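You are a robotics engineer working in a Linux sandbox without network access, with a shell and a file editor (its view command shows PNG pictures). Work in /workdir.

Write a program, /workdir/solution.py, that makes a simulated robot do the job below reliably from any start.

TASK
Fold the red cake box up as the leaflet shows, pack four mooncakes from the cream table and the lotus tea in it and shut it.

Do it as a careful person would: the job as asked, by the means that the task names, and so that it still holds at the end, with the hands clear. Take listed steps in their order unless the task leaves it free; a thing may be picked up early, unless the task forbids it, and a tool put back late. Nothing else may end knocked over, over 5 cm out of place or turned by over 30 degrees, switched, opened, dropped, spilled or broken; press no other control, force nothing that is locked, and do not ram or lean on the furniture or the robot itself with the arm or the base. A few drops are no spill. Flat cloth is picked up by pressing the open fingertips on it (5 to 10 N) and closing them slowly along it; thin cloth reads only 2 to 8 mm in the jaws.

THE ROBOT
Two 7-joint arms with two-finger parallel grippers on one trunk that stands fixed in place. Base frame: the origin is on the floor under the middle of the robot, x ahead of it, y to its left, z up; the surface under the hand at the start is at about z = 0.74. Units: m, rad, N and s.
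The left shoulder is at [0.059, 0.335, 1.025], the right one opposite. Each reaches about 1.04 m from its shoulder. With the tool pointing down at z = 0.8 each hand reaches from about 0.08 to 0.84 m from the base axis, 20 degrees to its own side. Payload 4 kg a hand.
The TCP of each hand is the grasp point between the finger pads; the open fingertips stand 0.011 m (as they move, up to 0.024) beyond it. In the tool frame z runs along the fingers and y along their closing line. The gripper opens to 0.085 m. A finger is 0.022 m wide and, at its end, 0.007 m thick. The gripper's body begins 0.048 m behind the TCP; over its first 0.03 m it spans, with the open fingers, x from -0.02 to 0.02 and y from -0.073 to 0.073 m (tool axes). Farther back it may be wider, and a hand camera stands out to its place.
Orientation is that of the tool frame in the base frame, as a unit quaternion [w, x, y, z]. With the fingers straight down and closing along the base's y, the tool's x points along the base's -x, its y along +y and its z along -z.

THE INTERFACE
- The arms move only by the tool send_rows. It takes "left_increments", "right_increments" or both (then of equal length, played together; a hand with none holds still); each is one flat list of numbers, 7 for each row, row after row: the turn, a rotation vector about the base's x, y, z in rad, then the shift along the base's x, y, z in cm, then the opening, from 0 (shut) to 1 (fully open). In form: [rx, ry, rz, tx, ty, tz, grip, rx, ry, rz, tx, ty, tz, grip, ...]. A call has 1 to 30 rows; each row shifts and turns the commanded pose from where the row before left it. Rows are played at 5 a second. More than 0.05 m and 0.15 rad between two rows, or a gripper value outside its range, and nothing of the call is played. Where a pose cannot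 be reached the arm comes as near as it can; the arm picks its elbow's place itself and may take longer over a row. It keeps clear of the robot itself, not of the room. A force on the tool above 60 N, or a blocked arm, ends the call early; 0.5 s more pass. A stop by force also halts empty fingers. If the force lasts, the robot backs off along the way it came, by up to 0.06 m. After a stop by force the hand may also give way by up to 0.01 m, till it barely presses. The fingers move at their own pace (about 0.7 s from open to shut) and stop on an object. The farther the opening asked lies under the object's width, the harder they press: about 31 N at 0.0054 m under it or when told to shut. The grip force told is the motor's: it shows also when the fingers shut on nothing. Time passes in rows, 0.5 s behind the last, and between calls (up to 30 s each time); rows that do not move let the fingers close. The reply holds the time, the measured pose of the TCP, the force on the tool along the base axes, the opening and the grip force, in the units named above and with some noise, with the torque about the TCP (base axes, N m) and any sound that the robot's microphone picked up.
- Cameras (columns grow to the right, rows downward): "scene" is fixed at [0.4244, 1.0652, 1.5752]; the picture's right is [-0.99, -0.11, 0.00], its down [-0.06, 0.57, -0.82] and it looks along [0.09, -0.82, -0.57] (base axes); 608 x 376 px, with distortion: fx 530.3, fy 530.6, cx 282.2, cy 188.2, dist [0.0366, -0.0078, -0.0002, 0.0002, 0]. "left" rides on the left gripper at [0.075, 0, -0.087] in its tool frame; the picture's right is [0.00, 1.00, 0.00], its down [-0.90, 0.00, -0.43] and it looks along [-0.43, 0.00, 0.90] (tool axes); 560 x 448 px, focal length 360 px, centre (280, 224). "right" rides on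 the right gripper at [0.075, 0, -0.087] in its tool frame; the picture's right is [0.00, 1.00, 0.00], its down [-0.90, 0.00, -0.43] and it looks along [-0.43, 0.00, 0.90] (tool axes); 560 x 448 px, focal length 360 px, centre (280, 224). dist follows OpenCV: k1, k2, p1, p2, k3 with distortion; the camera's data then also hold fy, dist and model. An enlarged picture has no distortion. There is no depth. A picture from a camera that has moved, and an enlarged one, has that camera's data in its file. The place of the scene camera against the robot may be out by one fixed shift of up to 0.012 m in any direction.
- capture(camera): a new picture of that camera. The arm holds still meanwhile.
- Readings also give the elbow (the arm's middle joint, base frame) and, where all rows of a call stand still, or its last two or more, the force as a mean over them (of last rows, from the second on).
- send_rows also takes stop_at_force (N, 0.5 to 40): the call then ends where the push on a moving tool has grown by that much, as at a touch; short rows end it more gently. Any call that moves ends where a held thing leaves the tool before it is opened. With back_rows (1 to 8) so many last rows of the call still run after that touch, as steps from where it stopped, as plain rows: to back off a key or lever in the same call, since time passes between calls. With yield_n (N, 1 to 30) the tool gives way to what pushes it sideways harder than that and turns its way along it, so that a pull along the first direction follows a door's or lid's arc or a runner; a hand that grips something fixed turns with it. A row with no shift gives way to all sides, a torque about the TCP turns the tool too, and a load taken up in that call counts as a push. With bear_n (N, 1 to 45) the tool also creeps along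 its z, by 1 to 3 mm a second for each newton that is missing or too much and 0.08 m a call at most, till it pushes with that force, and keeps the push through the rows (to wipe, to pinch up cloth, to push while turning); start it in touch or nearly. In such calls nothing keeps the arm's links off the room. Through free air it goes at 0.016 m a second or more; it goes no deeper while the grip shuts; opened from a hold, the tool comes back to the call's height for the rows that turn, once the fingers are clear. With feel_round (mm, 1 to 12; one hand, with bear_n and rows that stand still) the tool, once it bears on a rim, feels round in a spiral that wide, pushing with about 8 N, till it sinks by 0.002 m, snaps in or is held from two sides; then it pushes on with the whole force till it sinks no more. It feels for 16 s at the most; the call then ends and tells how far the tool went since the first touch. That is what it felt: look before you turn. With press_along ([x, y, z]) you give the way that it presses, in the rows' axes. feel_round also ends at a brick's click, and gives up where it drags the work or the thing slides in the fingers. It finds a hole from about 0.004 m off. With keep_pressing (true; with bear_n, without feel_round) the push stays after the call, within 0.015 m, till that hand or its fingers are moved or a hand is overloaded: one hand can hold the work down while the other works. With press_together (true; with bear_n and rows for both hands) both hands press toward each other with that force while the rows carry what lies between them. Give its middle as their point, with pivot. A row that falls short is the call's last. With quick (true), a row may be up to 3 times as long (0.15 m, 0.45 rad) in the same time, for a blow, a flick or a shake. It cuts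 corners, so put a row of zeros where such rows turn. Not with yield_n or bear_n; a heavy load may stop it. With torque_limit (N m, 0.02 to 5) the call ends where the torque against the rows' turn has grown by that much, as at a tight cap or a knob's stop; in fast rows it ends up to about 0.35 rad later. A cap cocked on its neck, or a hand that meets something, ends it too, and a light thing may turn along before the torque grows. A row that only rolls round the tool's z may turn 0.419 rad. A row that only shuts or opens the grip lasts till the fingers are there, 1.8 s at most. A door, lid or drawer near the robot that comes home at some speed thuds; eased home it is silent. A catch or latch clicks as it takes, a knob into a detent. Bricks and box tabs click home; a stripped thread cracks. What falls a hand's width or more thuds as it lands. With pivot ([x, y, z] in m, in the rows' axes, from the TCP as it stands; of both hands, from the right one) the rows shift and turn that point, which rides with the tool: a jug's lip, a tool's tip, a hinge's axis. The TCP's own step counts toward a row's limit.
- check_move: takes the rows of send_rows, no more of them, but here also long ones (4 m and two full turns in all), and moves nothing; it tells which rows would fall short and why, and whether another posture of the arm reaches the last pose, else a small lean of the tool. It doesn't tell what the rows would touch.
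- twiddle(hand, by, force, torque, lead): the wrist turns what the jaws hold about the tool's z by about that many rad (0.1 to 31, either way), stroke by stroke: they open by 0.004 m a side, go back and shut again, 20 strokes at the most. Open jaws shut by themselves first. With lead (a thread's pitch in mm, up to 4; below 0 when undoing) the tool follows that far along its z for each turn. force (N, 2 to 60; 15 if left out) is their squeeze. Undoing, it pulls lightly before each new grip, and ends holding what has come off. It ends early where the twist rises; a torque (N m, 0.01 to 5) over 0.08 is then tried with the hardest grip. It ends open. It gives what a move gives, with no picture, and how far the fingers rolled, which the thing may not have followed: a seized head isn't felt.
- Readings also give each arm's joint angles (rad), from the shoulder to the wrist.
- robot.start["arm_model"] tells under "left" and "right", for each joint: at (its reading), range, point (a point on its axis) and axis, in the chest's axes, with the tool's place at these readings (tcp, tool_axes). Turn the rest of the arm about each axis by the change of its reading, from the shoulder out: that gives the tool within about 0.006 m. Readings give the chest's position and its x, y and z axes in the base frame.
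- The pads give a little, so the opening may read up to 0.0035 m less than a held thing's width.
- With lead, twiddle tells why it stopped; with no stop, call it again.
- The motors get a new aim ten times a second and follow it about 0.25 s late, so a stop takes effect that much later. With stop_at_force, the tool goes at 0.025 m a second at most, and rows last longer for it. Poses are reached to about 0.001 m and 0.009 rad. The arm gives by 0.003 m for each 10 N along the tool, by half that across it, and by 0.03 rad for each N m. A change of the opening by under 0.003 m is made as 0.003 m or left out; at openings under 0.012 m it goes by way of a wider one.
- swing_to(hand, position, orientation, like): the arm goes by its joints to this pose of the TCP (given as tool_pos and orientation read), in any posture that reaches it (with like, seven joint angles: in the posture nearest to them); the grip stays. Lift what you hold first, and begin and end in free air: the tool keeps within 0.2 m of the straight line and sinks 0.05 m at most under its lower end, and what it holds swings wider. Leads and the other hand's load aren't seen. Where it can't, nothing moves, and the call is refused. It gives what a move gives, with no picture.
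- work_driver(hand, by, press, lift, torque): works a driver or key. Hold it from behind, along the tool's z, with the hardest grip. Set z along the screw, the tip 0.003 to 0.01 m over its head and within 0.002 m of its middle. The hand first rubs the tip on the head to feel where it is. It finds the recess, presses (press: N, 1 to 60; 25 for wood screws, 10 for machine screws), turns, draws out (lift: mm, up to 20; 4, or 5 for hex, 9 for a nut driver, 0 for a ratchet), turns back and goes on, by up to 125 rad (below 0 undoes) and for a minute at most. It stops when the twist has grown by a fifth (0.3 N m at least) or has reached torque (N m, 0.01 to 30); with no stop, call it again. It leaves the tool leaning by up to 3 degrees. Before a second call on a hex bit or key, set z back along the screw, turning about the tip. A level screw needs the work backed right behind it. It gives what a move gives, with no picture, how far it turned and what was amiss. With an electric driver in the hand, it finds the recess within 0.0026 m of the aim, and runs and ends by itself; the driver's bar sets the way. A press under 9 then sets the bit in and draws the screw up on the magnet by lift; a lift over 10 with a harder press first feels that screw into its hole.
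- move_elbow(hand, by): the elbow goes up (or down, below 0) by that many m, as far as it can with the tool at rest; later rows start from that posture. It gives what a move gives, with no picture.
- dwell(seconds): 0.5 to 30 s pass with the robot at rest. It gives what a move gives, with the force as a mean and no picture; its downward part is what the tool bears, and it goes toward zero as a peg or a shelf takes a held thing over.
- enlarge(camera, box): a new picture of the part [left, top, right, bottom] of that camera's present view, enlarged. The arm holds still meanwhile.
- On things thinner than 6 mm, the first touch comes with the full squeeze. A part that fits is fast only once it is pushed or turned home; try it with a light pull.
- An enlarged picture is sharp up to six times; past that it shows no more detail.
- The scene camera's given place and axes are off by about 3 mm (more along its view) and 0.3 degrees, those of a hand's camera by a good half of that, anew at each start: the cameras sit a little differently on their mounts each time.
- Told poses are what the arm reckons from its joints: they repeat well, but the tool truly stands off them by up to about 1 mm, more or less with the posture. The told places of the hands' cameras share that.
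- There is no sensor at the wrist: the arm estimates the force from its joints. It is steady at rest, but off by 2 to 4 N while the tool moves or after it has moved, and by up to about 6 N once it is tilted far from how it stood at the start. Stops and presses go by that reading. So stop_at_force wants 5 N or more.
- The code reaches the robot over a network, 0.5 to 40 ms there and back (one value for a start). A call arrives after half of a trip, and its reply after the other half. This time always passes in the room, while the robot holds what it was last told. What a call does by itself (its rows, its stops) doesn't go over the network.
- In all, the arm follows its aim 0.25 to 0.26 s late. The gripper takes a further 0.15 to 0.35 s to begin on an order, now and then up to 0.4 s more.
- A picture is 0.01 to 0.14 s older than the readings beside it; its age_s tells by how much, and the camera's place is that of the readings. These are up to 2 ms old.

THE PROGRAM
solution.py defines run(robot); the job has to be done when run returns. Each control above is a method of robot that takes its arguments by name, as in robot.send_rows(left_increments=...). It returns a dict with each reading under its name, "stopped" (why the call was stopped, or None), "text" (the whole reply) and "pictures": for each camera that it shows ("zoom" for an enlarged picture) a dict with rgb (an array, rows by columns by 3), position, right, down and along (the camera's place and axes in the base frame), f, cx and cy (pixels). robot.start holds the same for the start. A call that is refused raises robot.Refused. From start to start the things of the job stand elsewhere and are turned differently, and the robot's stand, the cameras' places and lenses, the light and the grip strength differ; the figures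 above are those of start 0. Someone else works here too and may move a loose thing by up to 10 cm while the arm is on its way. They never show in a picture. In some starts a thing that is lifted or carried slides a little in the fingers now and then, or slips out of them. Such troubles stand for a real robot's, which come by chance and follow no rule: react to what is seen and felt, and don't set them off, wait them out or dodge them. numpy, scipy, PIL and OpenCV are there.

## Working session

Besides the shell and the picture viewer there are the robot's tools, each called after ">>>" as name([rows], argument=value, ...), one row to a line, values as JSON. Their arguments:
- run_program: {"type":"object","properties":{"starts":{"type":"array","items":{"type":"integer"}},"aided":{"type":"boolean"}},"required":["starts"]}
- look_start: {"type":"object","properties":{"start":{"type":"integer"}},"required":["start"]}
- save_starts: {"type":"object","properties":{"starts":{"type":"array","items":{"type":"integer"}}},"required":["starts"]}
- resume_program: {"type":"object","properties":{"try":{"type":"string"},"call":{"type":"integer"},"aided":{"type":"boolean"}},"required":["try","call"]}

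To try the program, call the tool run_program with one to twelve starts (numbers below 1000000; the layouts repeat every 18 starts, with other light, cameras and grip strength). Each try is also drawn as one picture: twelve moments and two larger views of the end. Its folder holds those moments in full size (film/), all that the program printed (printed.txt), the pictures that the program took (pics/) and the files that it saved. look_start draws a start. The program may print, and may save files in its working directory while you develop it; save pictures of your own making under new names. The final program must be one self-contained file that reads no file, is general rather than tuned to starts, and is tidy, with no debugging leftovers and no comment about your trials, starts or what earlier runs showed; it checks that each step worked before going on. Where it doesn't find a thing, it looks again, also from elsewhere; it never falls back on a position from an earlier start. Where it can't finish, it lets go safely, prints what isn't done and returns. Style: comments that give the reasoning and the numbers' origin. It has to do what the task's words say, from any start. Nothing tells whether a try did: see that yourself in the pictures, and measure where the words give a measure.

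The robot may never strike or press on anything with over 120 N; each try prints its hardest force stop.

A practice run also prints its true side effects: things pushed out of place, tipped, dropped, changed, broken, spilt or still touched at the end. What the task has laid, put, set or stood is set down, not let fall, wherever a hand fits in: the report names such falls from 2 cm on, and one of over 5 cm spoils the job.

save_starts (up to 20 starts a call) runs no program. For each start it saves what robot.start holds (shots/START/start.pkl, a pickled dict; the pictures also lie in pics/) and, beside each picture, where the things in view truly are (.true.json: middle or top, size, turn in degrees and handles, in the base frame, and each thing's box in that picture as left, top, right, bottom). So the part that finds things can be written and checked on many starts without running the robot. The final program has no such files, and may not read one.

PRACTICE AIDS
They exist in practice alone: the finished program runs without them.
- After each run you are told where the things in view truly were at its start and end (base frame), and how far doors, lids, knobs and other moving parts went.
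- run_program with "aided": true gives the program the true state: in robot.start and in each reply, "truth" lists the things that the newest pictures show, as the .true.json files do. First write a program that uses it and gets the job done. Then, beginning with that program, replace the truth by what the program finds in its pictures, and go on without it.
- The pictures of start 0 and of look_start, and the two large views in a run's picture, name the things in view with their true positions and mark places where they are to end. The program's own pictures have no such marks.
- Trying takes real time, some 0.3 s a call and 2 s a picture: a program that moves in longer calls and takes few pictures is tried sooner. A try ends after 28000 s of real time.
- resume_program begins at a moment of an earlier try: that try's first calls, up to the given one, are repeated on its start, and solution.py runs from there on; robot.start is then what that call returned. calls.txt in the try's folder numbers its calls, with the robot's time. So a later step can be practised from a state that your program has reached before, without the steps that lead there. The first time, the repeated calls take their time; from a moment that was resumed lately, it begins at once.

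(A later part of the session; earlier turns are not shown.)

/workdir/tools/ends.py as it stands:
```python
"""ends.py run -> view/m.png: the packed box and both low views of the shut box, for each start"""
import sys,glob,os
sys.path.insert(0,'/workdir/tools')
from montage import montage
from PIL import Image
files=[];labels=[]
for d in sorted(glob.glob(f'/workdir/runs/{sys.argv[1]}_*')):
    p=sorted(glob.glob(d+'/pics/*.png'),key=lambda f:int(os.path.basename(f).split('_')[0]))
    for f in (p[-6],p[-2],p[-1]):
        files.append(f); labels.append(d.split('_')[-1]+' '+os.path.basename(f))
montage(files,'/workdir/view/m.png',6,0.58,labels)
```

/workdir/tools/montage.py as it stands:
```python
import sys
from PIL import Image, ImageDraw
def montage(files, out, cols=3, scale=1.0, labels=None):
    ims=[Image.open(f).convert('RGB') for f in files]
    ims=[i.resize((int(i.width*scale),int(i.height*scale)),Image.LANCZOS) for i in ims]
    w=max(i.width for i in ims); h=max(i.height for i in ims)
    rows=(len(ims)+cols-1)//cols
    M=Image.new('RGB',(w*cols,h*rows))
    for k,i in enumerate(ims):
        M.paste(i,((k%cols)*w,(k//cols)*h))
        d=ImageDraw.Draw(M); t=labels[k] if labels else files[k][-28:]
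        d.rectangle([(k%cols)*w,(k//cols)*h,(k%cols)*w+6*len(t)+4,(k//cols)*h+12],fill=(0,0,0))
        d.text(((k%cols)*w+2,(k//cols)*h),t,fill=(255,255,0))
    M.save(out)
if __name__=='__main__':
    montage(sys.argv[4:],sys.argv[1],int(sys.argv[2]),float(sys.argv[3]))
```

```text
truly, at the start (base frame, m): red cake box middle [0.602, 0.075, 0.741], turned 173.0 degrees; mooncake middle [0.511, -0.37, 0.753], turned -48.0 degrees; red cake box inside top [0.602, 0.073, 0.743], turned 173.0 degrees; mooncake middle [0.568, 0.366, 0.753], turned -28.0 degrees; mooncake middle [0.84, -0.42, 0.753], turned 141.0 degrees; mooncake middle [0.452, 0.355, 0.753], turned -72.0 degrees; lotus tea middle [0.77, -0.123, 0.754], turned -41.0 degrees; red cake box lid flap middle [0.561, -0.24, 0.741], turned to 0.0 degrees (shut 90.0, open 0.0); red cake box right lid wing middle [0.454, -0.127, 0.741], turned to 0.0 degrees (shut 90.0, open 0.0); red cake box lid middle [0.574, -0.14, 0.741], turned to 0.0 degrees (shut 90.0, open 0.0); red cake box right front ear middle [0.487, 0.203, 0.741], turned to -0.0 degrees (shut 90.0, open 0.0); red cake box back wall middle [0.588, -0.035, 0.741], turned to -0.0 degrees (shut 90.0, open 0.0); red cake box right back ear middle [0.458, -0.018, 0.741], turned to 0.0 degrees (shut 90.0, open 0.0); red cake box left lid wing middle [0.694, -0.158, 0.741], turned to 0.0 degrees (shut 90.0, open 0.0); red cake box right side middle [0.472, 0.092, 0.741], turned to 0.0 degrees (shut 90.0, open 0.0); red cake box left back ear middle [0.717, -0.051, 0.741], turned to 0.0 degrees (shut 90.0, open 0.0)
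truly, at the end (base frame, m): red cake box middle [0.555, 0.066, 0.741], turned -179.0 degrees; red cake box wall top middle [0.553, 0.15, 0.79], turned to 83.8 degrees (shut 90.0, open 0.0); red cake box lid middle [0.555, 0.06, 0.786], turned to 93.3 degrees (shut 90.0, open 0.0); red cake box inner wall middle [0.553, 0.146, 0.767], turned to 95.3 degrees (shut 90.0, open 0.0); red cake box front wall middle [0.553, 0.153, 0.766], turned to 89.4 degrees (shut 90.0, open 0.0); red cake box right lid wing middle [0.453, 0.061, 0.768], turned to 89.6 degrees (shut 90.0, open 0.0); red cake box right side middle [0.448, 0.064, 0.766], turned to 89.5 degrees (shut 90.0, open 0.0); red cake box left side middle [0.661, 0.069, 0.766], turned to 89.5 degrees (shut 90.0, open 0.0); red cake box back wall middle [0.557, -0.021, 0.766], turned to 88.9 degrees (shut 90.0, open 0.0)
truly, parts that move: red cake box lid flap turns from 90 (shut) to 0 (open) degrees: 0 at the start, -2.9 to 142.9 on the way, 86.7 at the end; red cake box right lid wing turns from 90 (shut) to 0 (open) degrees: 0 at the start, 0 to 158.5 on the way, 89.6 at the end; red cake box lid turns from 90 (shut) to 0 (open) degrees: 0 at the start, -5.8 to 93.3 on the way, 93.3 at the end; red cake box right front ear turns from 90 (shut) to 0 (open) degrees: -0 at the start, -18 to 155.7 on the way, 89.6 at the end; red cake box back wall turns from 90 (shut) to 0 (open) degrees: -0 at the start, -2 to 90.6 on the way, 88.9 at the end; red cake box right back ear turns from 90 (shut) to 0 (open) degrees: 0 at the start, -17.9 to 159.3 on the way, 89.5 at the end; red cake box left lid wing turns from 90 (shut) to 0 (open) degrees: 0 at the start, 0 to 161.2 on the way, 93.8 at the end; red cake box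 right side turns from 90 (shut) to 0 (open) degrees: 0 at the start, 0 to 142.6 on the way, 89.5 at the end
Trouble in fold_panel: the finger did not find the card's edge
The box is folded, packed and shut.

start 313: the program ran to its end; ended at 831 s after 457 calls; force stops 0; side effects: none; picture: runs/086_start313/film.png
truly, at the start (base frame, m): red cake box middle [0.641, 0.13, 0.741], turned 166.0 degrees; mooncake middle [0.576, 0.423, 0.753], turned -102.0 degrees; red cake box inside top [0.641, 0.129, 0.743], turned 166.0 degrees; mooncake middle [0.79, -0.306, 0.753], turned -158.0 degrees; mooncake middle [0.719, 0.397, 0.753], turned -74.0 degrees; mooncake middle [0.614, -0.274, 0.753], turned -67.0 degrees; lotus tea middle [0.804, -0.154, 0.754], turned 165.0 degrees; red cake box right side middle [0.514, 0.161, 0.741], turned to 0.0 degrees (shut 90.0, open 0.0); red cake box right front ear middle [0.541, 0.271, 0.741], turned to -0.0 degrees (shut 90.0, open 0.0); red cake box right back ear middle [0.488, 0.054, 0.741], turned to 0.0 degrees (shut 90.0, open 0.0); red cake box right lid wing middle [0.472, -0.054, 0.741], turned to 0.0 degrees (shut 90.0, open 0.0); red cake box front wall middle [0.668, 0.238, 0.741], turned to -0.0 degrees (shut 90.0, open 0.0); red cake box back wall middle [0.615, 0.023, 0.741], turned to -0.0 degrees (shut 90.0, open 0.0); red cake box wall top middle [0.674, 0.264, 0.741], turned to -0.0 degrees (shut 90.0, open 0.0); red cake box inner wall middle [0.68, 0.291, 0.741], turned to -0.0 degrees (shut 90.0, open 0.0)
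truly, at the end (base frame, m): red cake box wall top middle [0.605, 0.231, 0.79], turned to 90.5 degrees (shut 90.0, open 0.0); red cake box lid middle [0.604, 0.142, 0.786], turned to 92.8 degrees (shut 90.0, open 0.0); red cake box front wall middle [0.605, 0.234, 0.766], turned to 89.4 degrees (shut 90.0, open 0.0); red cake box inner wall middle [0.605, 0.227, 0.766], turned to 88.7 degrees (shut 90.0, open 0.0); red cake box left side middle [0.711, 0.146, 0.766], turned to 89.5 degrees (shut 90.0, open 0.0); red cake box right lid wing middle [0.502, 0.145, 0.767], turned to 90.1 degrees (shut 90.0, open 0.0); red cake box right side middle [0.498, 0.148, 0.766], turned to 89.5 degrees (shut 90.0, open 0.0); red cake box back wall middle [0.604, 0.06, 0.766], turned to 89.5 degrees (shut 90.0, open 0.0)
truly, parts that move: red cake box right side turns from 90 (shut) to 0 (open) degrees: 0 at the start, 0 to 142.7 on the way, 89.5 at the end; red cake box right front ear turns from 90 (shut) to 0 (open) degrees: -0 at the start, -18.4 to 151.3 on the way, 89.6 at the end; red cake box right back ear turns from 90 (shut) to 0 (open) degrees: 0 at the start, -18.3 to 154.9 on the way, 89.5 at the end; red cake box right lid wing turns from 90 (shut) to 0 (open) degrees: 0 at the start, 0 to 166.6 on the way, 90.1 at the end; red cake box front wall turns from 90 (shut) to 0 (open) degrees: -0 at the start, -0 to 95.2 on the way, 89.4 at the end; red cake box back wall turns from 90 (shut) to 0 (open) degrees: -0 at the start, -1.4 to 90.6 on the way, 89.5 at the end; red cake box wall top turns from 90 (shut) to 0 (open) degrees: -0 at the start, -0.1 to 91.1 on the way, 90.5 at the end; red cake box inner wall turns from 90 (shut) to 0 (open) degrees: -0 at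 the start, -1.4 to 120.2 on the way, 88.7 at the end
The box is folded, packed and shut.

start 314: the program ran to its end; ended at 737 s after 404 calls; force stops 0; side effects: none; picture: runs/086_start314/film.png
truly, at the start (base frame, m): red cake box middle [0.483, 0.101, 0.741], turned 144.0 degrees; mooncake middle [0.602, 0.42, 0.753], turned -38.0 degrees; red cake box inside top [0.482, 0.1, 0.743], turned 144.0 degrees; mooncake middle [0.626, -0.343, 0.753], turned -5.0 degrees; mooncake middle [0.53, -0.348, 0.753], turned -8.0 degrees; mooncake middle [0.391, 0.36, 0.753], turned -75.0 degrees; lotus tea middle [0.625, -0.208, 0.754], turned -74.0 degrees; red cake box front wall middle [0.548, 0.191, 0.741], turned to -0.0 degrees (shut 90.0, open 0.0); red cake box wall top middle [0.564, 0.213, 0.741], turned to -0.0 degrees (shut 90.0, open 0.0); red cake box inner wall middle [0.579, 0.235, 0.741], turned to -0.0 degrees (shut 90.0, open 0.0); red cake box right front ear middle [0.443, 0.269, 0.741], turned to -0.0 degrees (shut 90.0, open 0.0); red cake box left lid wing middle [0.452, -0.147, 0.741], turned to 0.0 degrees (shut 90.0, open 0.0); red cake box right side middle [0.377, 0.178, 0.741], turned to 0.0 degrees (shut 90.0, open 0.0); red cake box left back ear middle [0.524, -0.065, 0.741], turned to 0.0 degrees (shut 90.0, open 0.0); red cake box left front ear middle [0.654, 0.116, 0.741], turned to -0.0 degrees (shut 90.0, open 0.0); red cake box left side middle [0.589, 0.025, 0.741], turned to 0.0 degrees (shut 90.0, open 0.0)
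truly, at the end (base frame, m): red cake box middle [0.508, 0.138, 0.741], turned 177.0 degrees; red cake box inside top [0.508, 0.137, 0.743], turned 177.0 degrees; red cake box wall top middle [0.513, 0.222, 0.789], turned to 91.3 degrees (shut 90.0, open 0.0); red cake box lid middle [0.508, 0.132, 0.786], turned to 94.3 degrees (shut 90.0, open 0.0); red cake box front wall middle [0.513, 0.225, 0.766], turned to 89.4 degrees (shut 90.0, open 0.0); red cake box inner wall middle [0.513, 0.218, 0.766], turned to 87.8 degrees (shut 90.0, open 0.0); red cake box right lid wing middle [0.406, 0.14, 0.767], turned to 90.1 degrees (shut 90.0, open 0.0); red cake box right side middle [0.402, 0.144, 0.766], turned to 89.6 degrees (shut 90.0, open 0.0); red cake box left side middle [0.615, 0.132, 0.766], turned to 89.6 degrees (shut 90.0, open 0.0); red cake box back wall middle [0.503, 0.051, 0.766], turned to 88.0 degrees (shut 90.0, open 0.0)
truly, parts that move: red cake box front wall turns from 90 (shut) to 0 (open) degrees: -0 at the start, -0 to 92.6 on the way, 89.4 at the end; red cake box wall top turns from 90 (shut) to 0 (open) degrees: -0 at the start, -0 to 98 on the way, 91.3 at the end; red cake box inner wall turns from 90 (shut) to 0 (open) degrees: -0 at the start, -0 to 109 on the way, 87.8 at the end; red cake box right front ear turns from 90 (shut) to 0 (open) degrees: -0 at the start, -21.3 to 151.1 on the way, 89.6 at the end; red cake box left lid wing turns from 90 (shut) to 0 (open) degrees: 0 at the start, 0 to 161.4 on the way, 93.7 at the end; red cake box right side turns from 90 (shut) to 0 (open) degrees: 0 at the start, 0 to 143.8 on the way, 89.6 at the end; red cake box left back ear turns from 90 (shut) to 0 (open) degrees: 0 at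 the start, -22.6 to 158.7 on the way, 89.4 at the end; red cake box left front ear turns from 90 (shut) to 0 (open) degrees: -0 at the start, -22.6 to 153 on the way, 89.6 at the end
Trouble in fetch: the tea slipped out on the way
The box is folded, packed and shut.

start 316: the program ran to its end; ended at 721 s after 395 calls; force stops 0; side effects: none; picture: runs/086_start316/film.png
truly, at the start (base frame, m): red cake box middle [0.572, 0.063, 0.741], turned -167.0 degrees; mooncake middle [0.693, 0.317, 0.753], turned -49.0 degrees; red cake box inside top [0.572, 0.061, 0.743], turned -167.0 degrees; mooncake middle [0.424, 0.387, 0.753], turned -90.0 degrees; mooncake middle [0.677, -0.285, 0.753], turned -114.0 degrees; mooncake middle [0.647, -0.401, 0.753], turned -69.0 degrees; lotus tea middle [0.849, -0.235, 0.754], turned 6.0 degrees; red cake box inner wall middle [0.536, 0.224, 0.741], turned to -0.0 degrees (shut 90.0, open 0.0); red cake box wall top middle [0.541, 0.198, 0.741], turned to -0.0 degrees (shut 90.0, open 0.0); red cake box front wall middle [0.547, 0.171, 0.741], turned to -0.0 degrees (shut 90.0, open 0.0); red cake box right lid wing middle [0.502, -0.178, 0.741], turned to 0.0 degrees (shut 90.0, open 0.0); red cake box right front ear middle [0.42, 0.144, 0.741], turned to -0.0 degrees (shut 90.0, open 0.0); red cake box lid middle [0.619, -0.148, 0.741], turned to 0.0 degrees (shut 90.0, open 0.0); red cake box right back ear middle [0.468, -0.073, 0.741], turned to 0.0 degrees (shut 90.0, open 0.0); red cake box lid flap middle [0.641, -0.247, 0.741], turned to 0.0 degrees (shut 90.0, open 0.0); red cake box back wall middle [0.596, -0.045, 0.741], turned to -0.0 degrees (shut 90.0, open 0.0)
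truly, at the end (base frame, m): red cake box middle [0.555, 0.127, 0.741], turned -178.0 degrees; red cake box wall top middle [0.552, 0.211, 0.79], turned to 86.1 degrees (shut 90.0, open 0.0); red cake box lid middle [0.555, 0.121, 0.787], turned to 93.2 degrees (shut 90.0, open 0.0); red cake box inner wall middle [0.553, 0.207, 0.766], turned to 93.1 degrees (shut 90.0, open 0.0); red cake box front wall middle [0.552, 0.214, 0.766], turned to 89.4 degrees (shut 90.0, open 0.0); red cake box right lid wing middle [0.453, 0.121, 0.768], turned to 90.3 degrees (shut 90.0, open 0.0); red cake box left side middle [0.662, 0.131, 0.766], turned to 89.4 degrees (shut 90.0, open 0.0); red cake box right side middle [0.448, 0.124, 0.766], turned to 89.4 degrees (shut 90.0, open 0.0); red cake box back wall middle [0.558, 0.04, 0.766], turned to 88.7 degrees (shut 90.0, open 0.0)
truly, parts that move: red cake box inner wall turns from 90 (shut) to 0 (open) degrees: -0 at the start, -0.1 to 120.1 on the way, 93.1 at the end; red cake box wall top turns from 90 (shut) to 0 (open) degrees: -0 at the start, -0.1 to 86.3 on the way, 86.1 at the end; red cake box front wall turns from 90 (shut) to 0 (open) degrees: -0 at the start, -0 to 96 on the way, 89.4 at the end; red cake box right lid wing turns from 90 (shut) to 0 (open) degrees: 0 at the start, 0 to 158.4 on the way, 90.3 at the end; red cake box right front ear turns from 90 (shut) to 0 (open) degrees: -0 at the start, -17.7 to 153.2 on the way, 89.6 at the end; red cake box lid turns from 90 (shut) to 0 (open) degrees: 0 at the start, -7.6 to 93.2 on the way, 93.2 at the end; red cake box right back ear turns from 90 (shut) to 0 (open) degrees: 0 at the start, -17.7 to 153.3 on the way, 89.5 at the end; red cake box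 lid flap turns from 90 (shut) to 0 (open) degrees: 0 at the start, -4.1 to 113.8 on the way, 86.7 at the end
The box is folded, packed and shut.

start 317: the program ran to its end; ended at 762 s after 404 calls; force stops 0; side effects: none; picture: runs/086_start317/film.png
truly, at the start (base frame, m): red cake box middle [0.522, 0.049, 0.741], turned -177.0 degrees; mooncake middle [0.542, -0.403, 0.753], turned 138.0 degrees; red cake box inside top [0.522, 0.047, 0.743], turned -177.0 degrees; mooncake middle [0.399, 0.297, 0.753], turned -57.0 degrees; mooncake middle [0.724, -0.328, 0.753], turned -159.0 degrees; mooncake middle [0.555, 0.292, 0.753], turned -59.0 degrees; lotus tea middle [0.767, -0.445, 0.754], turned -152.0 degrees; red cake box right front ear middle [0.386, 0.154, 0.741], turned to -0.0 degrees (shut 90.0, open 0.0); red cake box front wall middle [0.516, 0.159, 0.741], turned to -0.0 degrees (shut 90.0, open 0.0); red cake box wall top middle [0.515, 0.187, 0.741], turned to -0.0 degrees (shut 90.0, open 0.0); red cake box right side middle [0.392, 0.042, 0.741], turned to 0.0 degrees (shut 90.0, open 0.0); red cake box inner wall middle [0.514, 0.214, 0.741], turned to -0.0 degrees (shut 90.0, open 0.0); red cake box right back ear middle [0.398, -0.068, 0.741], turned to 0.0 degrees (shut 90.0, open 0.0); red cake box left front ear middle [0.647, 0.168, 0.741], turned to -0.0 degrees (shut 90.0, open 0.0); red cake box back wall middle [0.528, -0.062, 0.741], turned to -0.0 degrees (shut 90.0, open 0.0); red cake box left side middle [0.653, 0.056, 0.741], turned to 0.0 degrees (shut 90.0, open 0.0)
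truly, at the end (base frame, m): red cake box middle [0.501, 0.03, 0.741], turned -179.0 degrees; red cake box wall top middle [0.499, 0.113, 0.79], turned to 90.4 degrees (shut 90.0, open 0.0); red cake box lid middle [0.501, 0.023, 0.786], turned to 94.4 degrees (shut 90.0, open 0.0); red cake box inner wall middle [0.499, 0.11, 0.766], turned to 88.8 degrees (shut 90.0, open 0.0); red cake box front wall middle [0.499, 0.117, 0.766], turned to 89.4 degrees (shut 90.0, open 0.0); red cake box right lid wing middle [0.399, 0.023, 0.768], turned to 89.3 degrees (shut 90.0, open 0.0); red cake box right side middle [0.394, 0.027, 0.766], turned to 89.5 degrees (shut 90.0, open 0.0); red cake box left side middle [0.608, 0.033, 0.766], turned to 89.5 degrees (shut 90.0, open 0.0); red cake box back wall middle [0.503, -0.058, 0.766], turned to 87.8 degrees (shut 90.0, open 0.0)
truly, parts that move: red cake box right front ear turns from 90 (shut) to 0 (open) degrees: -0 at the start, -16.8 to 150.8 on the way, 89.6 at the end; red cake box front wall turns from 90 (shut) to 0 (open) degrees: -0 at the start, -0 to 93.3 on the way, 89.4 at the end; red cake box wall top turns from 90 (shut) to 0 (open) degrees: -0 at the start, -0.4 to 96.2 on the way, 90.4 at the end; red cake box right side turns from 90 (shut) to 0 (open) degrees: 0 at the start, 0 to 142.2 on the way, 89.5 at the end; red cake box inner wall turns from 90 (shut) to 0 (open) degrees: -0 at the start, -0.3 to 109.2 on the way, 88.8 at the end; red cake box right back ear turns from 90 (shut) to 0 (open) degrees: 0 at the start, -16.8 to 154.5 on the way, 89.4 at the end; red cake box left front ear turns from 90 (shut) to 0 (open) degrees: -0 at the start, -20.1 to 153.4 on the way, 89.6 at the end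; red cake box back wall turns from 90 (shut) to 0 (open) degrees: -0 at the start, -1.6 to 90.5 on the way, 87.8 at the end
Trouble in fetch: stopped in row 1 (right hand): the force on the tool changed by as much as was asked; the commanded pose now lies on the row's line, as far along as the tool got
The box is folded, packed and shut.

start 319: the program ran to its end; ended at 718 s after 385 calls; force stops 0; side effects: none; picture: runs/086_start319/film.png
truly, at the start (base frame, m): red cake box middle [0.607, 0.079, 0.742], turned 164.0 degrees; mooncake middle [0.615, -0.311, 0.753], turned -144.0 degrees; red cake box inside top [0.607, 0.077, 0.743], turned 164.0 degrees; mooncake middle [0.417, 0.453, 0.753], turned -113.0 degrees; mooncake middle [0.676, 0.351, 0.753], turned -33.0 degrees; mooncake middle [0.823, -0.209, 0.753], turned -19.0 degrees; lotus tea middle [0.741, -0.153, 0.754], turned 124.0 degrees; red cake box right front ear middle [0.514, 0.224, 0.742], turned to -0.0 degrees (shut 90.0, open 0.0); red cake box right side middle [0.482, 0.116, 0.742], turned to -0.0 degrees (shut 90.0, open 0.0); red cake box front wall middle [0.639, 0.185, 0.742], turned to -0.0 degrees (shut 90.0, open 0.0); red cake box wall top middle [0.646, 0.211, 0.742], turned to 0.0 degrees (shut 90.0, open 0.0); red cake box inner wall middle [0.654, 0.237, 0.742], turned to 0.0 degrees (shut 90.0, open 0.0); red cake box right back ear middle [0.451, 0.01, 0.742], turned to 0.0 degrees (shut 90.0, open 0.0); red cake box back wall middle [0.576, -0.027, 0.742], turned to -0.0 degrees (shut 90.0, open 0.0); red cake box left front ear middle [0.764, 0.15, 0.742], turned to 0.0 degrees (shut 90.0, open 0.0); red cake box left side middle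 [0.733, 0.042, 0.742], turned to -0.0 degrees (shut 90.0, open 0.0)
truly, at the end (base frame, m): red cake box middle [0.524, 0.079, 0.741], turned 178.0 degrees; red cake box wall top middle [0.527, 0.163, 0.789], turned to 92.3 degrees (shut 90.0, open 0.0); red cake box lid middle [0.524, 0.073, 0.786], turned to 94.3 degrees (shut 90.0, open 0.0); red cake box front wall middle [0.527, 0.166, 0.766], turned to 89.4 degrees (shut 90.0, open 0.0); red cake box inner wall middle [0.527, 0.159, 0.766], turned to 86.8 degrees (shut 90.0, open 0.0); red cake box right lid wing middle [0.422, 0.079, 0.767], turned to 90.0 degrees (shut 90.0, open 0.0); red cake box right side middle [0.417, 0.083, 0.766], turned to 89.6 degrees (shut 90.0, open 0.0); red cake box left side middle [0.631, 0.076, 0.766], turned to 89.6 degrees (shut 90.0, open 0.0); red cake box back wall middle [0.521, -0.008, 0.766], turned to 88.0 degrees (shut 90.0, open 0.0); box leaflet middle [0.882, 0.142, 0.873], turned -93.0 degrees
truly, parts that move: red cake box right front ear turns from 90 (shut) to 0 (open) degrees: -0 at the start, -12.5 to 153 on the way, 89.6 at the end; red cake box right side turns from 90 (shut) to 0 (open) degrees: -0 at the start, -0 to 140.5 on the way, 89.6 at the end; red cake box front wall turns from 90 (shut) to 0 (open) degrees: -0 at the start, -0 to 93.7 on the way, 89.4 at the end; red cake box wall top turns from 90 (shut) to 0 (open) degrees: 0 at the start, -0.1 to 96.8 on the way, 92.3 at the end; red cake box inner wall turns from 90 (shut) to 0 (open) degrees: 0 at the start, 0 to 109.2 on the way, 86.8 at the end; red cake box right back ear turns from 90 (shut) to 0 (open) degrees: 0 at the start, -12.5 to 154.2 on the way, 89.4 at the end;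 red cake box back wall turns from 90 (shut) to 0 (open) degrees: -0 at the start, -1.5 to 90.5 on the way, 88 at the end; red cake box left front ear turns from 90 (shut) to 0 (open) degrees: 0 at the start, -16.6 to 152.5 on the way, 89.6 at the end
The box is folded, packed and shut.

start 321: the program ran to its end; ended at 787 s after 447 calls; force stops 0; side effects: none; picture: runs/086_start321/film.png
truly, at the start (base frame, m): red cake box middle [0.485, 0.026, 0.741], turned 167.0 degrees; mooncake middle [0.574, -0.369, 0.753], turned -9.0 degrees; red cake box inside top [0.484, 0.024, 0.743], turned 167.0 degrees; mooncake middle [0.485, 0.33, 0.753], turned -94.0 degrees; mooncake middle [0.62, 0.336, 0.753], turned -96.0 degrees; mooncake middle [0.406, -0.37, 0.753], turned -49.0 degrees; lotus tea middle [0.694, -0.192, 0.754], turned 121.0 degrees; red cake box left lid wing middle [0.552, -0.216, 0.741], turned to 0.0 degrees (shut 90.0, open 0.0); red cake box lid middle [0.435, -0.185, 0.741], turned to 0.0 degrees (shut 90.0, open 0.0); red cake box lid flap middle [0.412, -0.283, 0.741], turned to 0.0 degrees (shut 90.0, open 0.0); red cake box back wall middle [0.459, -0.082, 0.741], turned to -0.0 degrees (shut 90.0, open 0.0); red cake box left back ear middle [0.587, -0.112, 0.741], turned to 0.0 degrees (shut 90.0, open 0.0); red cake box right lid wing middle [0.317, -0.161, 0.741], turned to 0.0 degrees (shut 90.0, open 0.0); red cake box right front ear middle [0.383, 0.165, 0.741], turned to -0.0 degrees (shut 90.0, open 0.0); red cake box right back ear middle [0.333, -0.052, 0.741], turned to 0.0 degrees (shut 90.0, open 0.0); red cake box front wall middle [0.51, 0.133, 0.741], turned to -0.0 degrees (shut 90.0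, open 0.0)
truly, at the end (base frame, m): red cake box middle [0.497, 0.015, 0.741], turned 180.0 degrees; red cake box wall top middle [0.498, 0.099, 0.79], turned to 89.1 degrees (shut 90.0, open 0.0); red cake box lid middle [0.497, 0.009, 0.786], turned to 94.2 degrees (shut 90.0, open 0.0); red cake box front wall middle [0.498, 0.102, 0.766], turned to 89.4 degrees (shut 90.0, open 0.0); red cake box right lid wing middle [0.395, 0.012, 0.768], turned to 90.2 degrees (shut 90.0, open 0.0); red cake box left side middle [0.604, 0.014, 0.766], turned to 89.5 degrees (shut 90.0, open 0.0); red cake box right side middle [0.39, 0.016, 0.766], turned to 89.5 degrees (shut 90.0, open 0.0); red cake box back wall middle [0.496, -0.072, 0.766], turned to 87.9 degrees (shut 90.0, open 0.0)
truly, parts that move: red cake box left lid wing turns from 90 (shut) to 0 (open) degrees: 0 at the start, 0 to 159.1 on the way, 92.7 at the end; red cake box lid turns from 90 (shut) to 0 (open) degrees: 0 at the start, -9.2 to 94.2 on the way, 94.2 at the end; red cake box lid flap turns from 90 (shut) to 0 (open) degrees: 0 at the start, -3.5 to 118 on the way, 85.6 at the end; red cake box back wall turns from 90 (shut) to 0 (open) degrees: -0 at the start, -1.5 to 90.6 on the way, 87.9 at the end; red cake box left back ear turns from 90 (shut) to 0 (open) degrees: 0 at the start, -19.4 to 157.4 on the way, 89.4 at the end; red cake box right lid wing turns from 90 (shut) to 0 (open) degrees: 0 at the start, 0 to 160.7 on the way, 90.2 at the end; red cake box right front ear turns from 90 (shut) to 0 (open) degrees: -0 at the start, -14.5 to 149 on the way, 89.6 at the end; red cake box right back ear turns from 90 (shut) to 0 (open) degrees: 0 at the start, -14.4 to 155.1 on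 the way, 89.4 at the end
Trouble in fetch: the jaws missed the cake
The box is folded, packed and shut.

start 322: the program ran to its end; ended at 730 s after 386 calls; force stops 0; side effects: none; picture: runs/086_start322/film.png
truly, at the start (base frame, m): red cake box middle [0.526, -0.033, 0.741], turned -177.0 degrees; mooncake middle [0.736, -0.302, 0.753], turned 91.0 degrees; red cake box inside top [0.526, -0.035, 0.743], turned -177.0 degrees; mooncake middle [0.427, 0.283, 0.753], turned -94.0 degrees; mooncake middle [0.724, -0.419, 0.753], turned -121.0 degrees; mooncake middle [0.552, 0.256, 0.753], turned -42.0 degrees; lotus tea middle [0.808, -0.228, 0.754], turned -167.0 degrees; red cake box right front ear middle [0.39, 0.072, 0.741], turned to -0.0 degrees (shut 90.0, open 0.0); red cake box wall top middle [0.519, 0.105, 0.741], turned to -0.0 degrees (shut 90.0, open 0.0); red cake box front wall middle [0.52, 0.077, 0.741], turned to -0.0 degrees (shut 90.0, open 0.0); red cake box inner wall middle [0.518, 0.131, 0.741], turned to -0.0 degrees (shut 90.0, open 0.0); red cake box right side middle [0.395, -0.04, 0.741], turned to 0.0 degrees (shut 90.0, open 0.0); red cake box left front ear middle [0.651, 0.085, 0.741], turned to -0.0 degrees (shut 90.0, open 0.0); red cake box left side middle [0.656, -0.027, 0.741], turned to 0.0 degrees (shut 90.0, open 0.0); red cake box right back ear middle [0.401, -0.15, 0.741], turned to 0.0 degrees (shut 90.0, open 0.0); red cake box back wall middle [0.531, -0.144, 0.741], turned to -0.0 degrees (shut 90.0, open 0.0)
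truly, at the end (base frame, m): red cake box middle [0.564, -0.002, 0.741], turned -179.0 degrees; red cake box wall top middle [0.562, 0.081, 0.79], turned to 88.1 degrees (shut 90.0, open 0.0); red cake box lid middle [0.564, -0.008, 0.787], turned to 92.2 degrees (shut 90.0, open 0.0); red cake box inner wall middle [0.562, 0.077, 0.766], turned to 91.1 degrees (shut 90.0, open 0.0); red cake box front wall middle [0.562, 0.084, 0.766], turned to 89.4 degrees (shut 90.0, open 0.0); red cake box right lid wing middle [0.462, -0.007, 0.768], turned to 89.5 degrees (shut 90.0, open 0.0); red cake box left side middle [0.67, -0.001, 0.766], turned to 89.4 degrees (shut 90.0, open 0.0); red cake box right side middle [0.457, -0.004, 0.766], turned to 89.4 degrees (shut 90.0, open 0.0); red cake box back wall middle [0.565, -0.089, 0.766], turned to 89.8 degrees (shut 90.0, open 0.0); box leaflet middle [0.881, 0.052, 0.873], turned -72.0 degrees
truly, parts that move: red cake box right front ear turns from 90 (shut) to 0 (open) degrees: -0 at the start, -14.3 to 152.4 on the way, 89.6 at the end; red cake box wall top turns from 90 (shut) to 0 (open) degrees: -0 at the start, -0.3 to 88.3 on the way, 88.1 at the end; red cake box front wall turns from 90 (shut) to 0 (open) degrees: -0 at the start, -0 to 94.1 on the way, 89.4 at the end; red cake box inner wall turns from 90 (shut) to 0 (open) degrees: -0 at the start, -0.2 to 117.4 on the way, 91.1 at the end; red cake box right side turns from 90 (shut) to 0 (open) degrees: 0 at the start, 0 to 141.3 on the way, 89.4 at the end; red cake box left front ear turns from 90 (shut) to 0 (open) degrees: -0 at the start, -18.3 to 151.7 on the way, 89.6 at the end; red cake box left side turns from 90 (shut) to 0 (open) degrees: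 0 at the start, 0 to 142.7 on the way, 89.4 at the end; red cake box right back ear turns from 90 (shut) to 0 (open) degrees: 0 at the start, -14.2 to 156.4 on the way, 89.6 at the end
The box is folded, packed and shut.

start 323: the program ran to its end; ended at 711 s after 394 calls; force stops 0; side effects: none; picture: runs/086_start323/film.png
truly, at the start (base frame, m): red cake box middle [0.56, 0.101, 0.741], turned 178.0 degrees; mooncake middle [0.732, 0.393, 0.753], turned -93.0 degrees; red cake box inside top [0.56, 0.1, 0.743], turned 178.0 degrees; mooncake middle [0.628, -0.398, 0.753], turned -175.0 degrees; mooncake middle [0.783, -0.306, 0.753], turned 62.0 degrees; mooncake middle [0.44, 0.322, 0.753], turned -67.0 degrees; lotus tea middle [0.77, -0.187, 0.754], turned 34.0 degrees; red cake box lid flap middle [0.55, -0.216, 0.741], turned to 0.0 degrees (shut 90.0, open 0.0); red cake box lid middle [0.554, -0.115, 0.741], turned to 0.0 degrees (shut 90.0, open 0.0); red cake box right lid wing middle [0.433, -0.114, 0.741], turned to 0.0 degrees (shut 90.0, open 0.0); red cake box left lid wing middle [0.674, -0.122, 0.741], turned to 0.0 degrees (shut 90.0, open 0.0); red cake box back wall middle [0.557, -0.009, 0.741], turned to -0.0 degrees (shut 90.0, open 0.0); red cake box right back ear middle [0.427, -0.005, 0.741], turned to 0.0 degrees (shut 90.0, open 0.0); red cake box right side middle [0.43, 0.105, 0.741], turned to 0.0 degrees (shut 90.0, open 0.0); red cake box right front ear middle [0.434, 0.218, 0.741], turned to -0.0 degrees (shut 90.0, open 0.0); red cake box left back ear middle [0.687, -0.013, 0.741], turned to 0.0 degrees (shut 90.0, open 0.0)
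truly, at the end (base frame, m): red cake box wall top middle [0.557, 0.133, 0.789], turned to 93.2 degrees (shut 90.0, open 0.0); red cake box lid middle [0.556, 0.043, 0.786], turned to 94.6 degrees (shut 90.0, open 0.0); red cake box front wall middle [0.557, 0.137, 0.766], turned to 89.4 degrees (shut 90.0, open 0.0); red cake box left lid wing middle [0.657, 0.044, 0.767], turned to 93.6 degrees (shut 90.0, open 0.0); red cake box right lid wing middle [0.454, 0.047, 0.767], turned to 89.6 degrees (shut 90.0, open 0.0); red cake box left side middle [0.663, 0.048, 0.766], turned to 89.6 degrees (shut 90.0, open 0.0); red cake box right side middle [0.449, 0.051, 0.766], turned to 89.6 degrees (shut 90.0, open 0.0); red cake box back wall middle [0.555, -0.038, 0.766], turned to 87.7 degrees (shut 90.0, open 0.0)
truly, parts that move: red cake box lid flap turns from 90 (shut) to 0 (open) degrees: 0 at the start, -4.9 to 116.9 on the way, 85.1 at the end; red cake box lid turns from 90 (shut) to 0 (open) degrees: 0 at the start, -14.5 to 94.6 on the way, 94.6 at the end; red cake box right lid wing turns from 90 (shut) to 0 (open) degrees: 0 at the start, 0 to 160.1 on the way, 89.6 at the end; red cake box left lid wing turns from 90 (shut) to 0 (open) degrees: 0 at the start, 0 to 161.3 on the way, 93.6 at the end; red cake box back wall turns from 90 (shut) to 0 (open) degrees: -0 at the start, -1.6 to 90.6 on the way, 87.7 at the end; red cake box right back ear turns from 90 (shut) to 0 (open) degrees: 0 at the start, -19.1 to 153.6 on the way, 89.4 at the end; red cake box right side turns from 90 (shut) to 0 (open) degrees: 0 at the start, 0 to 143 on the way, 89.6 at the end; red cake box right front ear turns from 90 (shut) to 0 (open) degrees: -0 at the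 start, -19.1 to 150 on the way, 89.6 at the end
The box is folded, packed and shut.
```

```bash
cd /workdir; python3 tools/ends.py 086; for d in runs/086_*; do echo -n "$d: "; awk '{ if ($4=="capture") { if (n>0) printf "%d ", n; n=0 } else n++ }' $d/calls.txt; echo; done
```

```text
runs/086_start306: 1 1 1 12 22 19 16 19 32 14 30 19 19 16 13 10 2 1 9 4 2 1 12 2 1 12 2 1 13 2 1 12 16 1 
runs/086_start310: 1 1 1 11 20 19 16 19 30 15 31 21 19 17 11 2 1 8 4 2 1 17 2 1 8 4 2 1 12 2 1 12 16 1 
runs/086_start311: 1 1 1 12 20 20 17 19 32 17 33 20 20 16 10 2 1 13 2 1 14 2 1 12 2 1 12 2 1 12 16 1 
runs/086_start312: 1 1 1 12 20 19 16 19 33 16 32 20 18 16 12 11 2 1 18 2 1 14 2 1 17 2 1 12 2 1 12 16 1 
runs/086_start313: 2 1 1 11 22 20 15 20 1 20 52 10 15 32 18 12 20 14 11 2 1 12 2 1 9 4 2 1 12 2 1 8 4 2 1 12 16 2 
runs/086_start314: 1 1 1 10 20 20 15 19 31 15 30 18 19 12 11 2 1 18 3 1 2 13 2 1 8 4 2 1 12 3 1 1 9 1 2 1 12 17 1 
runs/086_start316: 1 1 1 13 22 20 16 21 34 17 33 19 19 14 10 2 1 2 14 2 1 8 5 2 1 12 2 1 12 2 1 12 16 1 
runs/086_start317: 2 1 1 13 20 19 22 16 19 28 17 32 20 16 14 11 2 1 9 5 2 1 12 2 1 12 2 1 12 2 1 13 16 1 
runs/086_start319: 2 1 1 13 20 19 15 19 36 16 30 19 19 14 11 2 1 8 5 2 1 8 4 2 1 12 2 1 12 2 1 12 16 1 
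runs/086_start321: 1 1 1 11 19 20 16 19 35 15 33 21 20 13 11 2 1 9 5 3 1 8 4 2 1 36 2 1 23 4 2 1 12 2 1 12 16 1 
runs/086_start322: 2 1 1 11 20 20 16 20 33 17 35 20 19 13 11 2 1 12 2 1 12 2 1 12 2 1 12 2 1 12 16 1 
runs/086_start323: 1 1 1 11 18 21 16 20 32 16 32 19 20 13 12 2 1 9 4 2 1 2 2 12 2 1 17 2 1 8 4 2 1 12 16 1 
```

View /workdir/view/m.png

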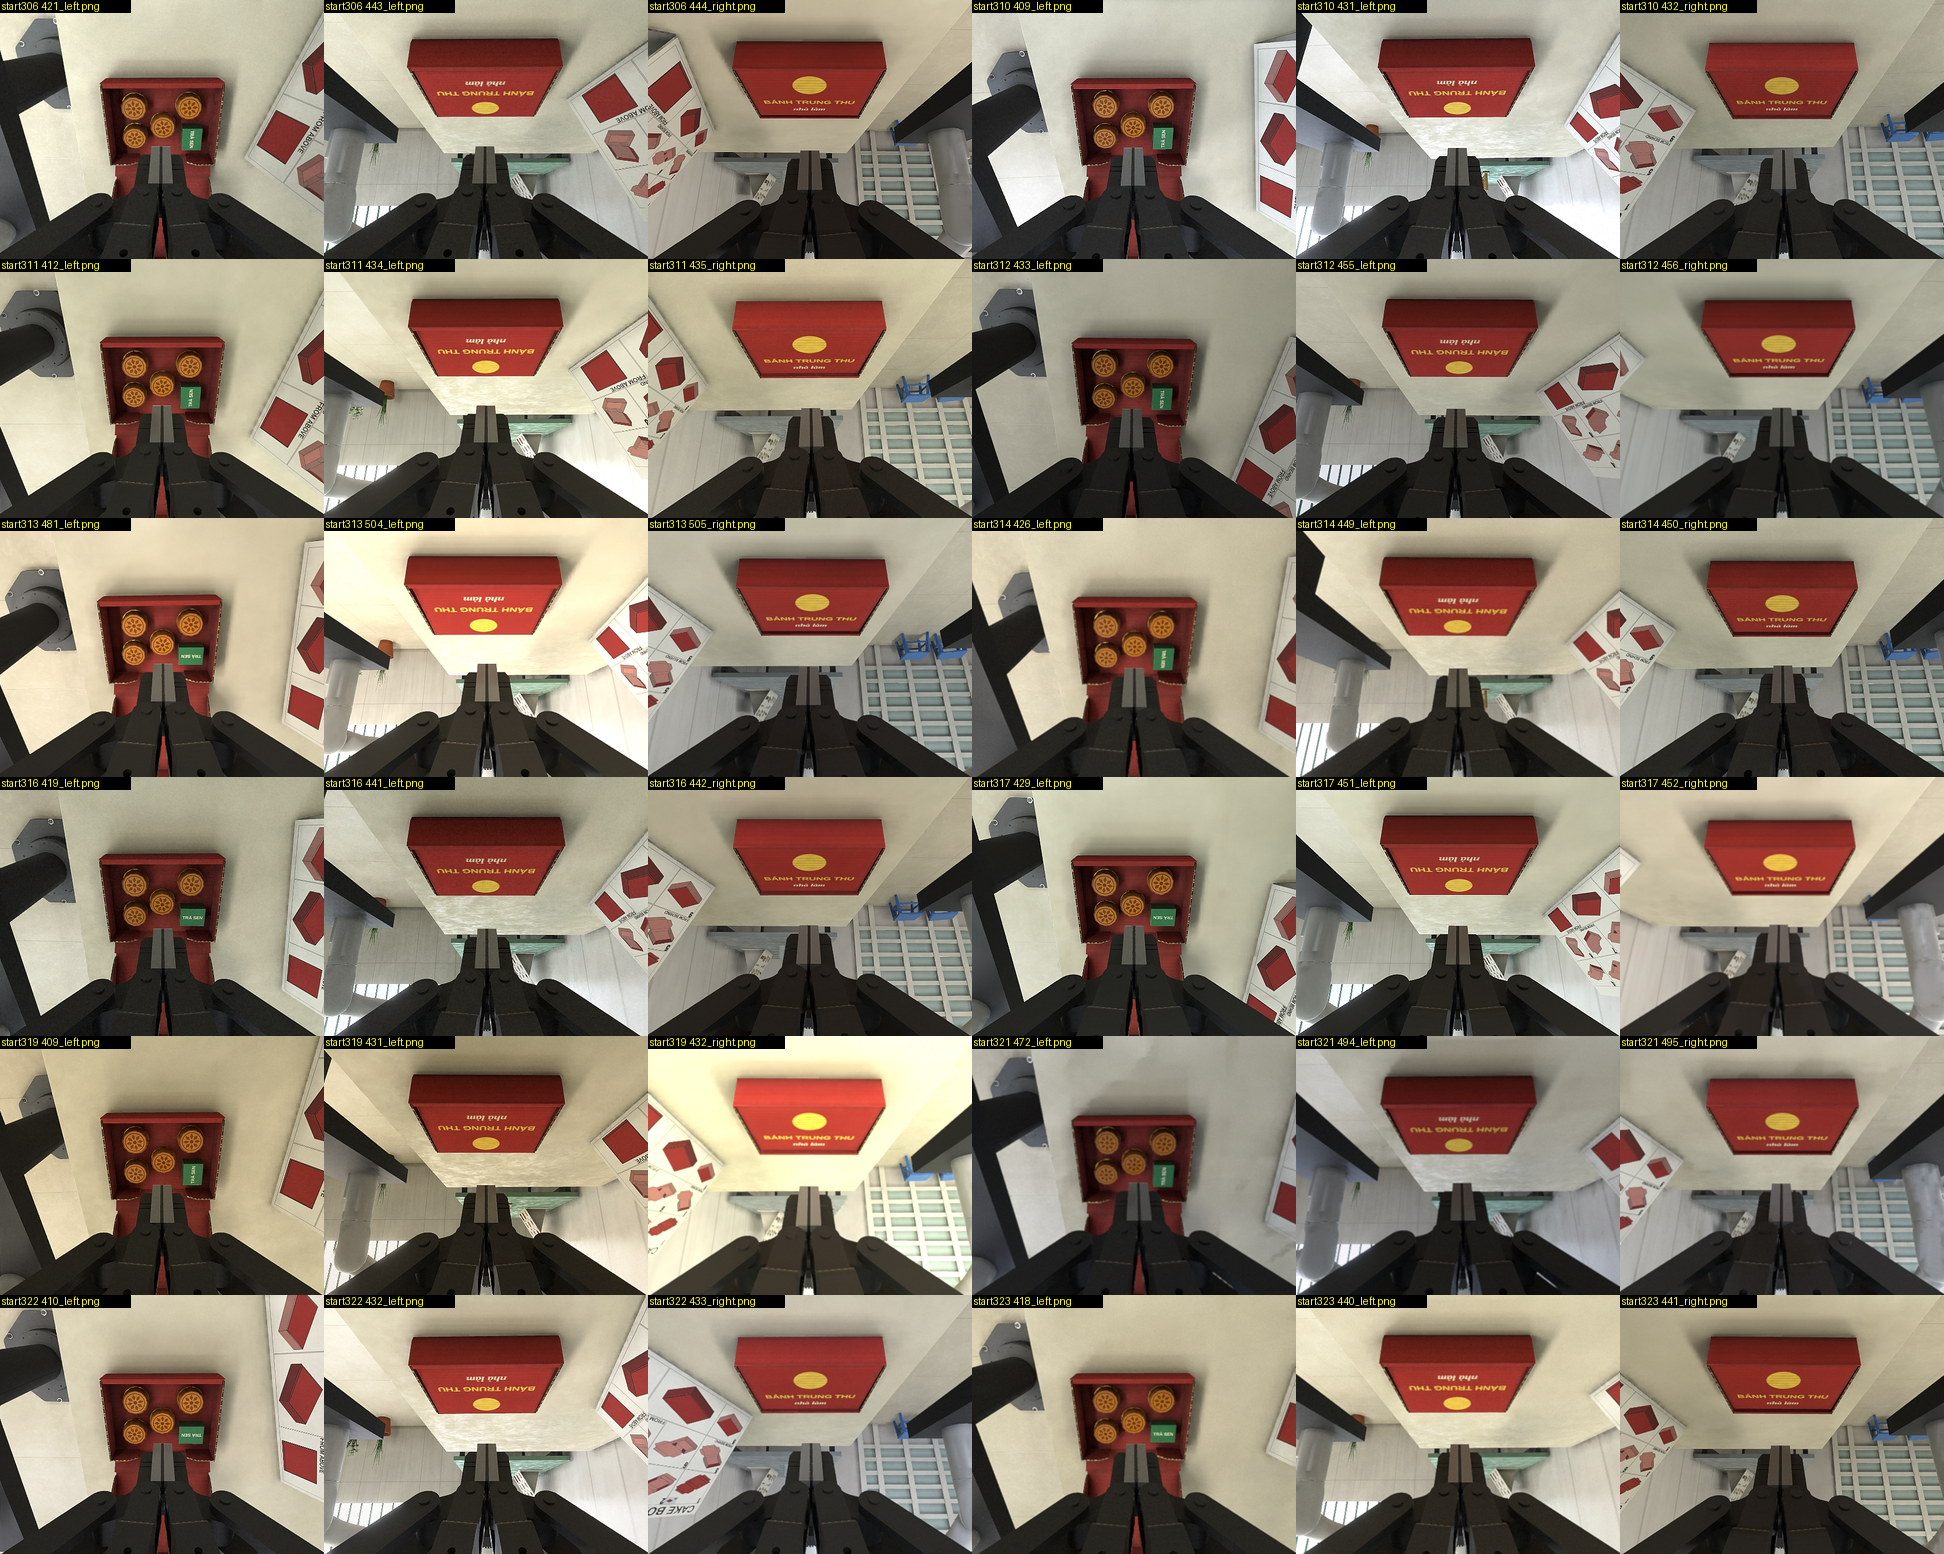

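```bash
cd /workdir; for s in 314 317 321; do echo $s; ls runs/086_start$s/pics/*.png | xargs -n1 basename | sed 's/.png//' | tail -34 | tr '\n' ' '; echo; done; for s in 317; do tail -125 runs/086_start$s/calls.txt | head -105 | awk '{printf "%s %s %s; ", $1,$2,substr($4,1,4)}'; done
```

```text
314
293_left 294_right 297_right 299_right 319_left 320_right 324_right 326_right 329_right 344_left 345_right 348_left 350_left 360_left 365_left 366_right 369_left 371_left 385_left 386_right 390_right 392_right 394_right 404_right 406_left 407_right 411_right 413_right 426_left 427_right 446_left 447_right 449_left 450_right 
317
252_right 275_left 276_right 294_left 295_right 312_left 313_right 326_left 327_right 330_right 332_right 342_right 348_left 349_right 353_right 355_right 368_left 369_right 372_left 374_left 388_left 389_right 392_left 394_left 408_left 409_right 412_right 414_right 429_left 430_right 448_left 449_right 451_left 452_right 
321
294_right 307_left 308_right 311_right 313_right 323_right 330_left 331_right 335_right 337_right 347_right 352_left 353_right 356_left 358_left 396_left 397_right 400_left 402_left 427_left 432_left 433_right 437_left 439_left 452_left 453_right 456_right 458_right 472_left 473_right 491_left 492_right 494_left 495_right 
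280 575.9 send; 281 579.4 send; 282 579.4 capt; 283 579.5 capt; 284 582.2 send; 285 583.6 send; 286 583.6 capt; 287 584.8 send; 288 584.8 capt; 289 585.6 send; 290 587.1 send; 291 588.5 send; 292 589.9 send; 293 591.0 dwel; 294 592.0 dwel; 295 593.0 dwel; 296 596.9 send; 297 600.8 send; 298 600.9 capt; 299 601.8 send; 300 603.7 send; 301 605.8 send; 302 608.4 send; 303 609.9 send; 304 609.9 capt; 305 610.0 capt; 306 613.1 send; 307 614.5 send; 308 614.5 capt; 309 615.6 send; 310 615.7 capt; 311 617.2 send; 312 618.7 send; 313 619.6 send; 314 621.0 send; 315 622.0 dwel; 316 623.0 dwel; 317 624.1 dwel; 318 630.0 send; 319 630.9 send; 320 632.8 send; 321 634.7 send; 322 636.6 send; 323 636.6 capt; 324 636.7 capt; 325 639.3 send; 326 640.6 send; 327 640.6 capt; 328 641.9 send; 329 642.0 capt; 330 642.7 send; 331 644.2 send; 332 645.1 send; 333 646.6 send; 334 647.6 dwel; 335 648.6 dwel; 336 649.6 dwel; 337 654.1 send; 338 655.0 send; 339 657.0 send; 340 658.9 send; 341 660.4 send; 342 660.4 capt; 343 660.5 capt; 344 663.3 send; 345 664.8 send; 346 664.8 capt; 347 666.0 send; 348 666.0 capt; 349 666.7 send; 350 668.3 send; 351 669.2 send; 352 670.1 send; 353 671.1 dwel; 354 672.1 dwel; 355 673.1 dwel; 356 677.9 send; 357 678.8 send; 358 680.7 send; 359 682.6 send; 360 684.9 send; 361 684.9 capt; 362 685.0 capt; 363 689.5 send; 364 690.8 send; 365 690.8 capt; 366 692.1 send; 367 692.1 capt; 368 692.9 send; 369 694.5 send; 370 695.9 send; 371 697.3 send; 372 698.3 dwel; 373 699.4 dwel; 374 700.4 dwel; 375 704.1 send; 376 707.8 send; 377 708.7 send; 378 711.0 send; 379 713.0 send; 380 715.6 send; 381 715.6 capt; 382 715.7 capt; 383 719.7 send; 384 721.6 send; 
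```

```bash
cd /workdir; P=runs/086_start; python3 tools/montage.py view/m.png 4 0.75 ${P}314/pics/{392_right,394_right,404_right,407_right}.png ${P}317/pics/{412_right,414_right,429_left,430_right}.png ${P}321/pics/{356_left,358_left,400_left,402_left}.png
```

```text
(no output)
```

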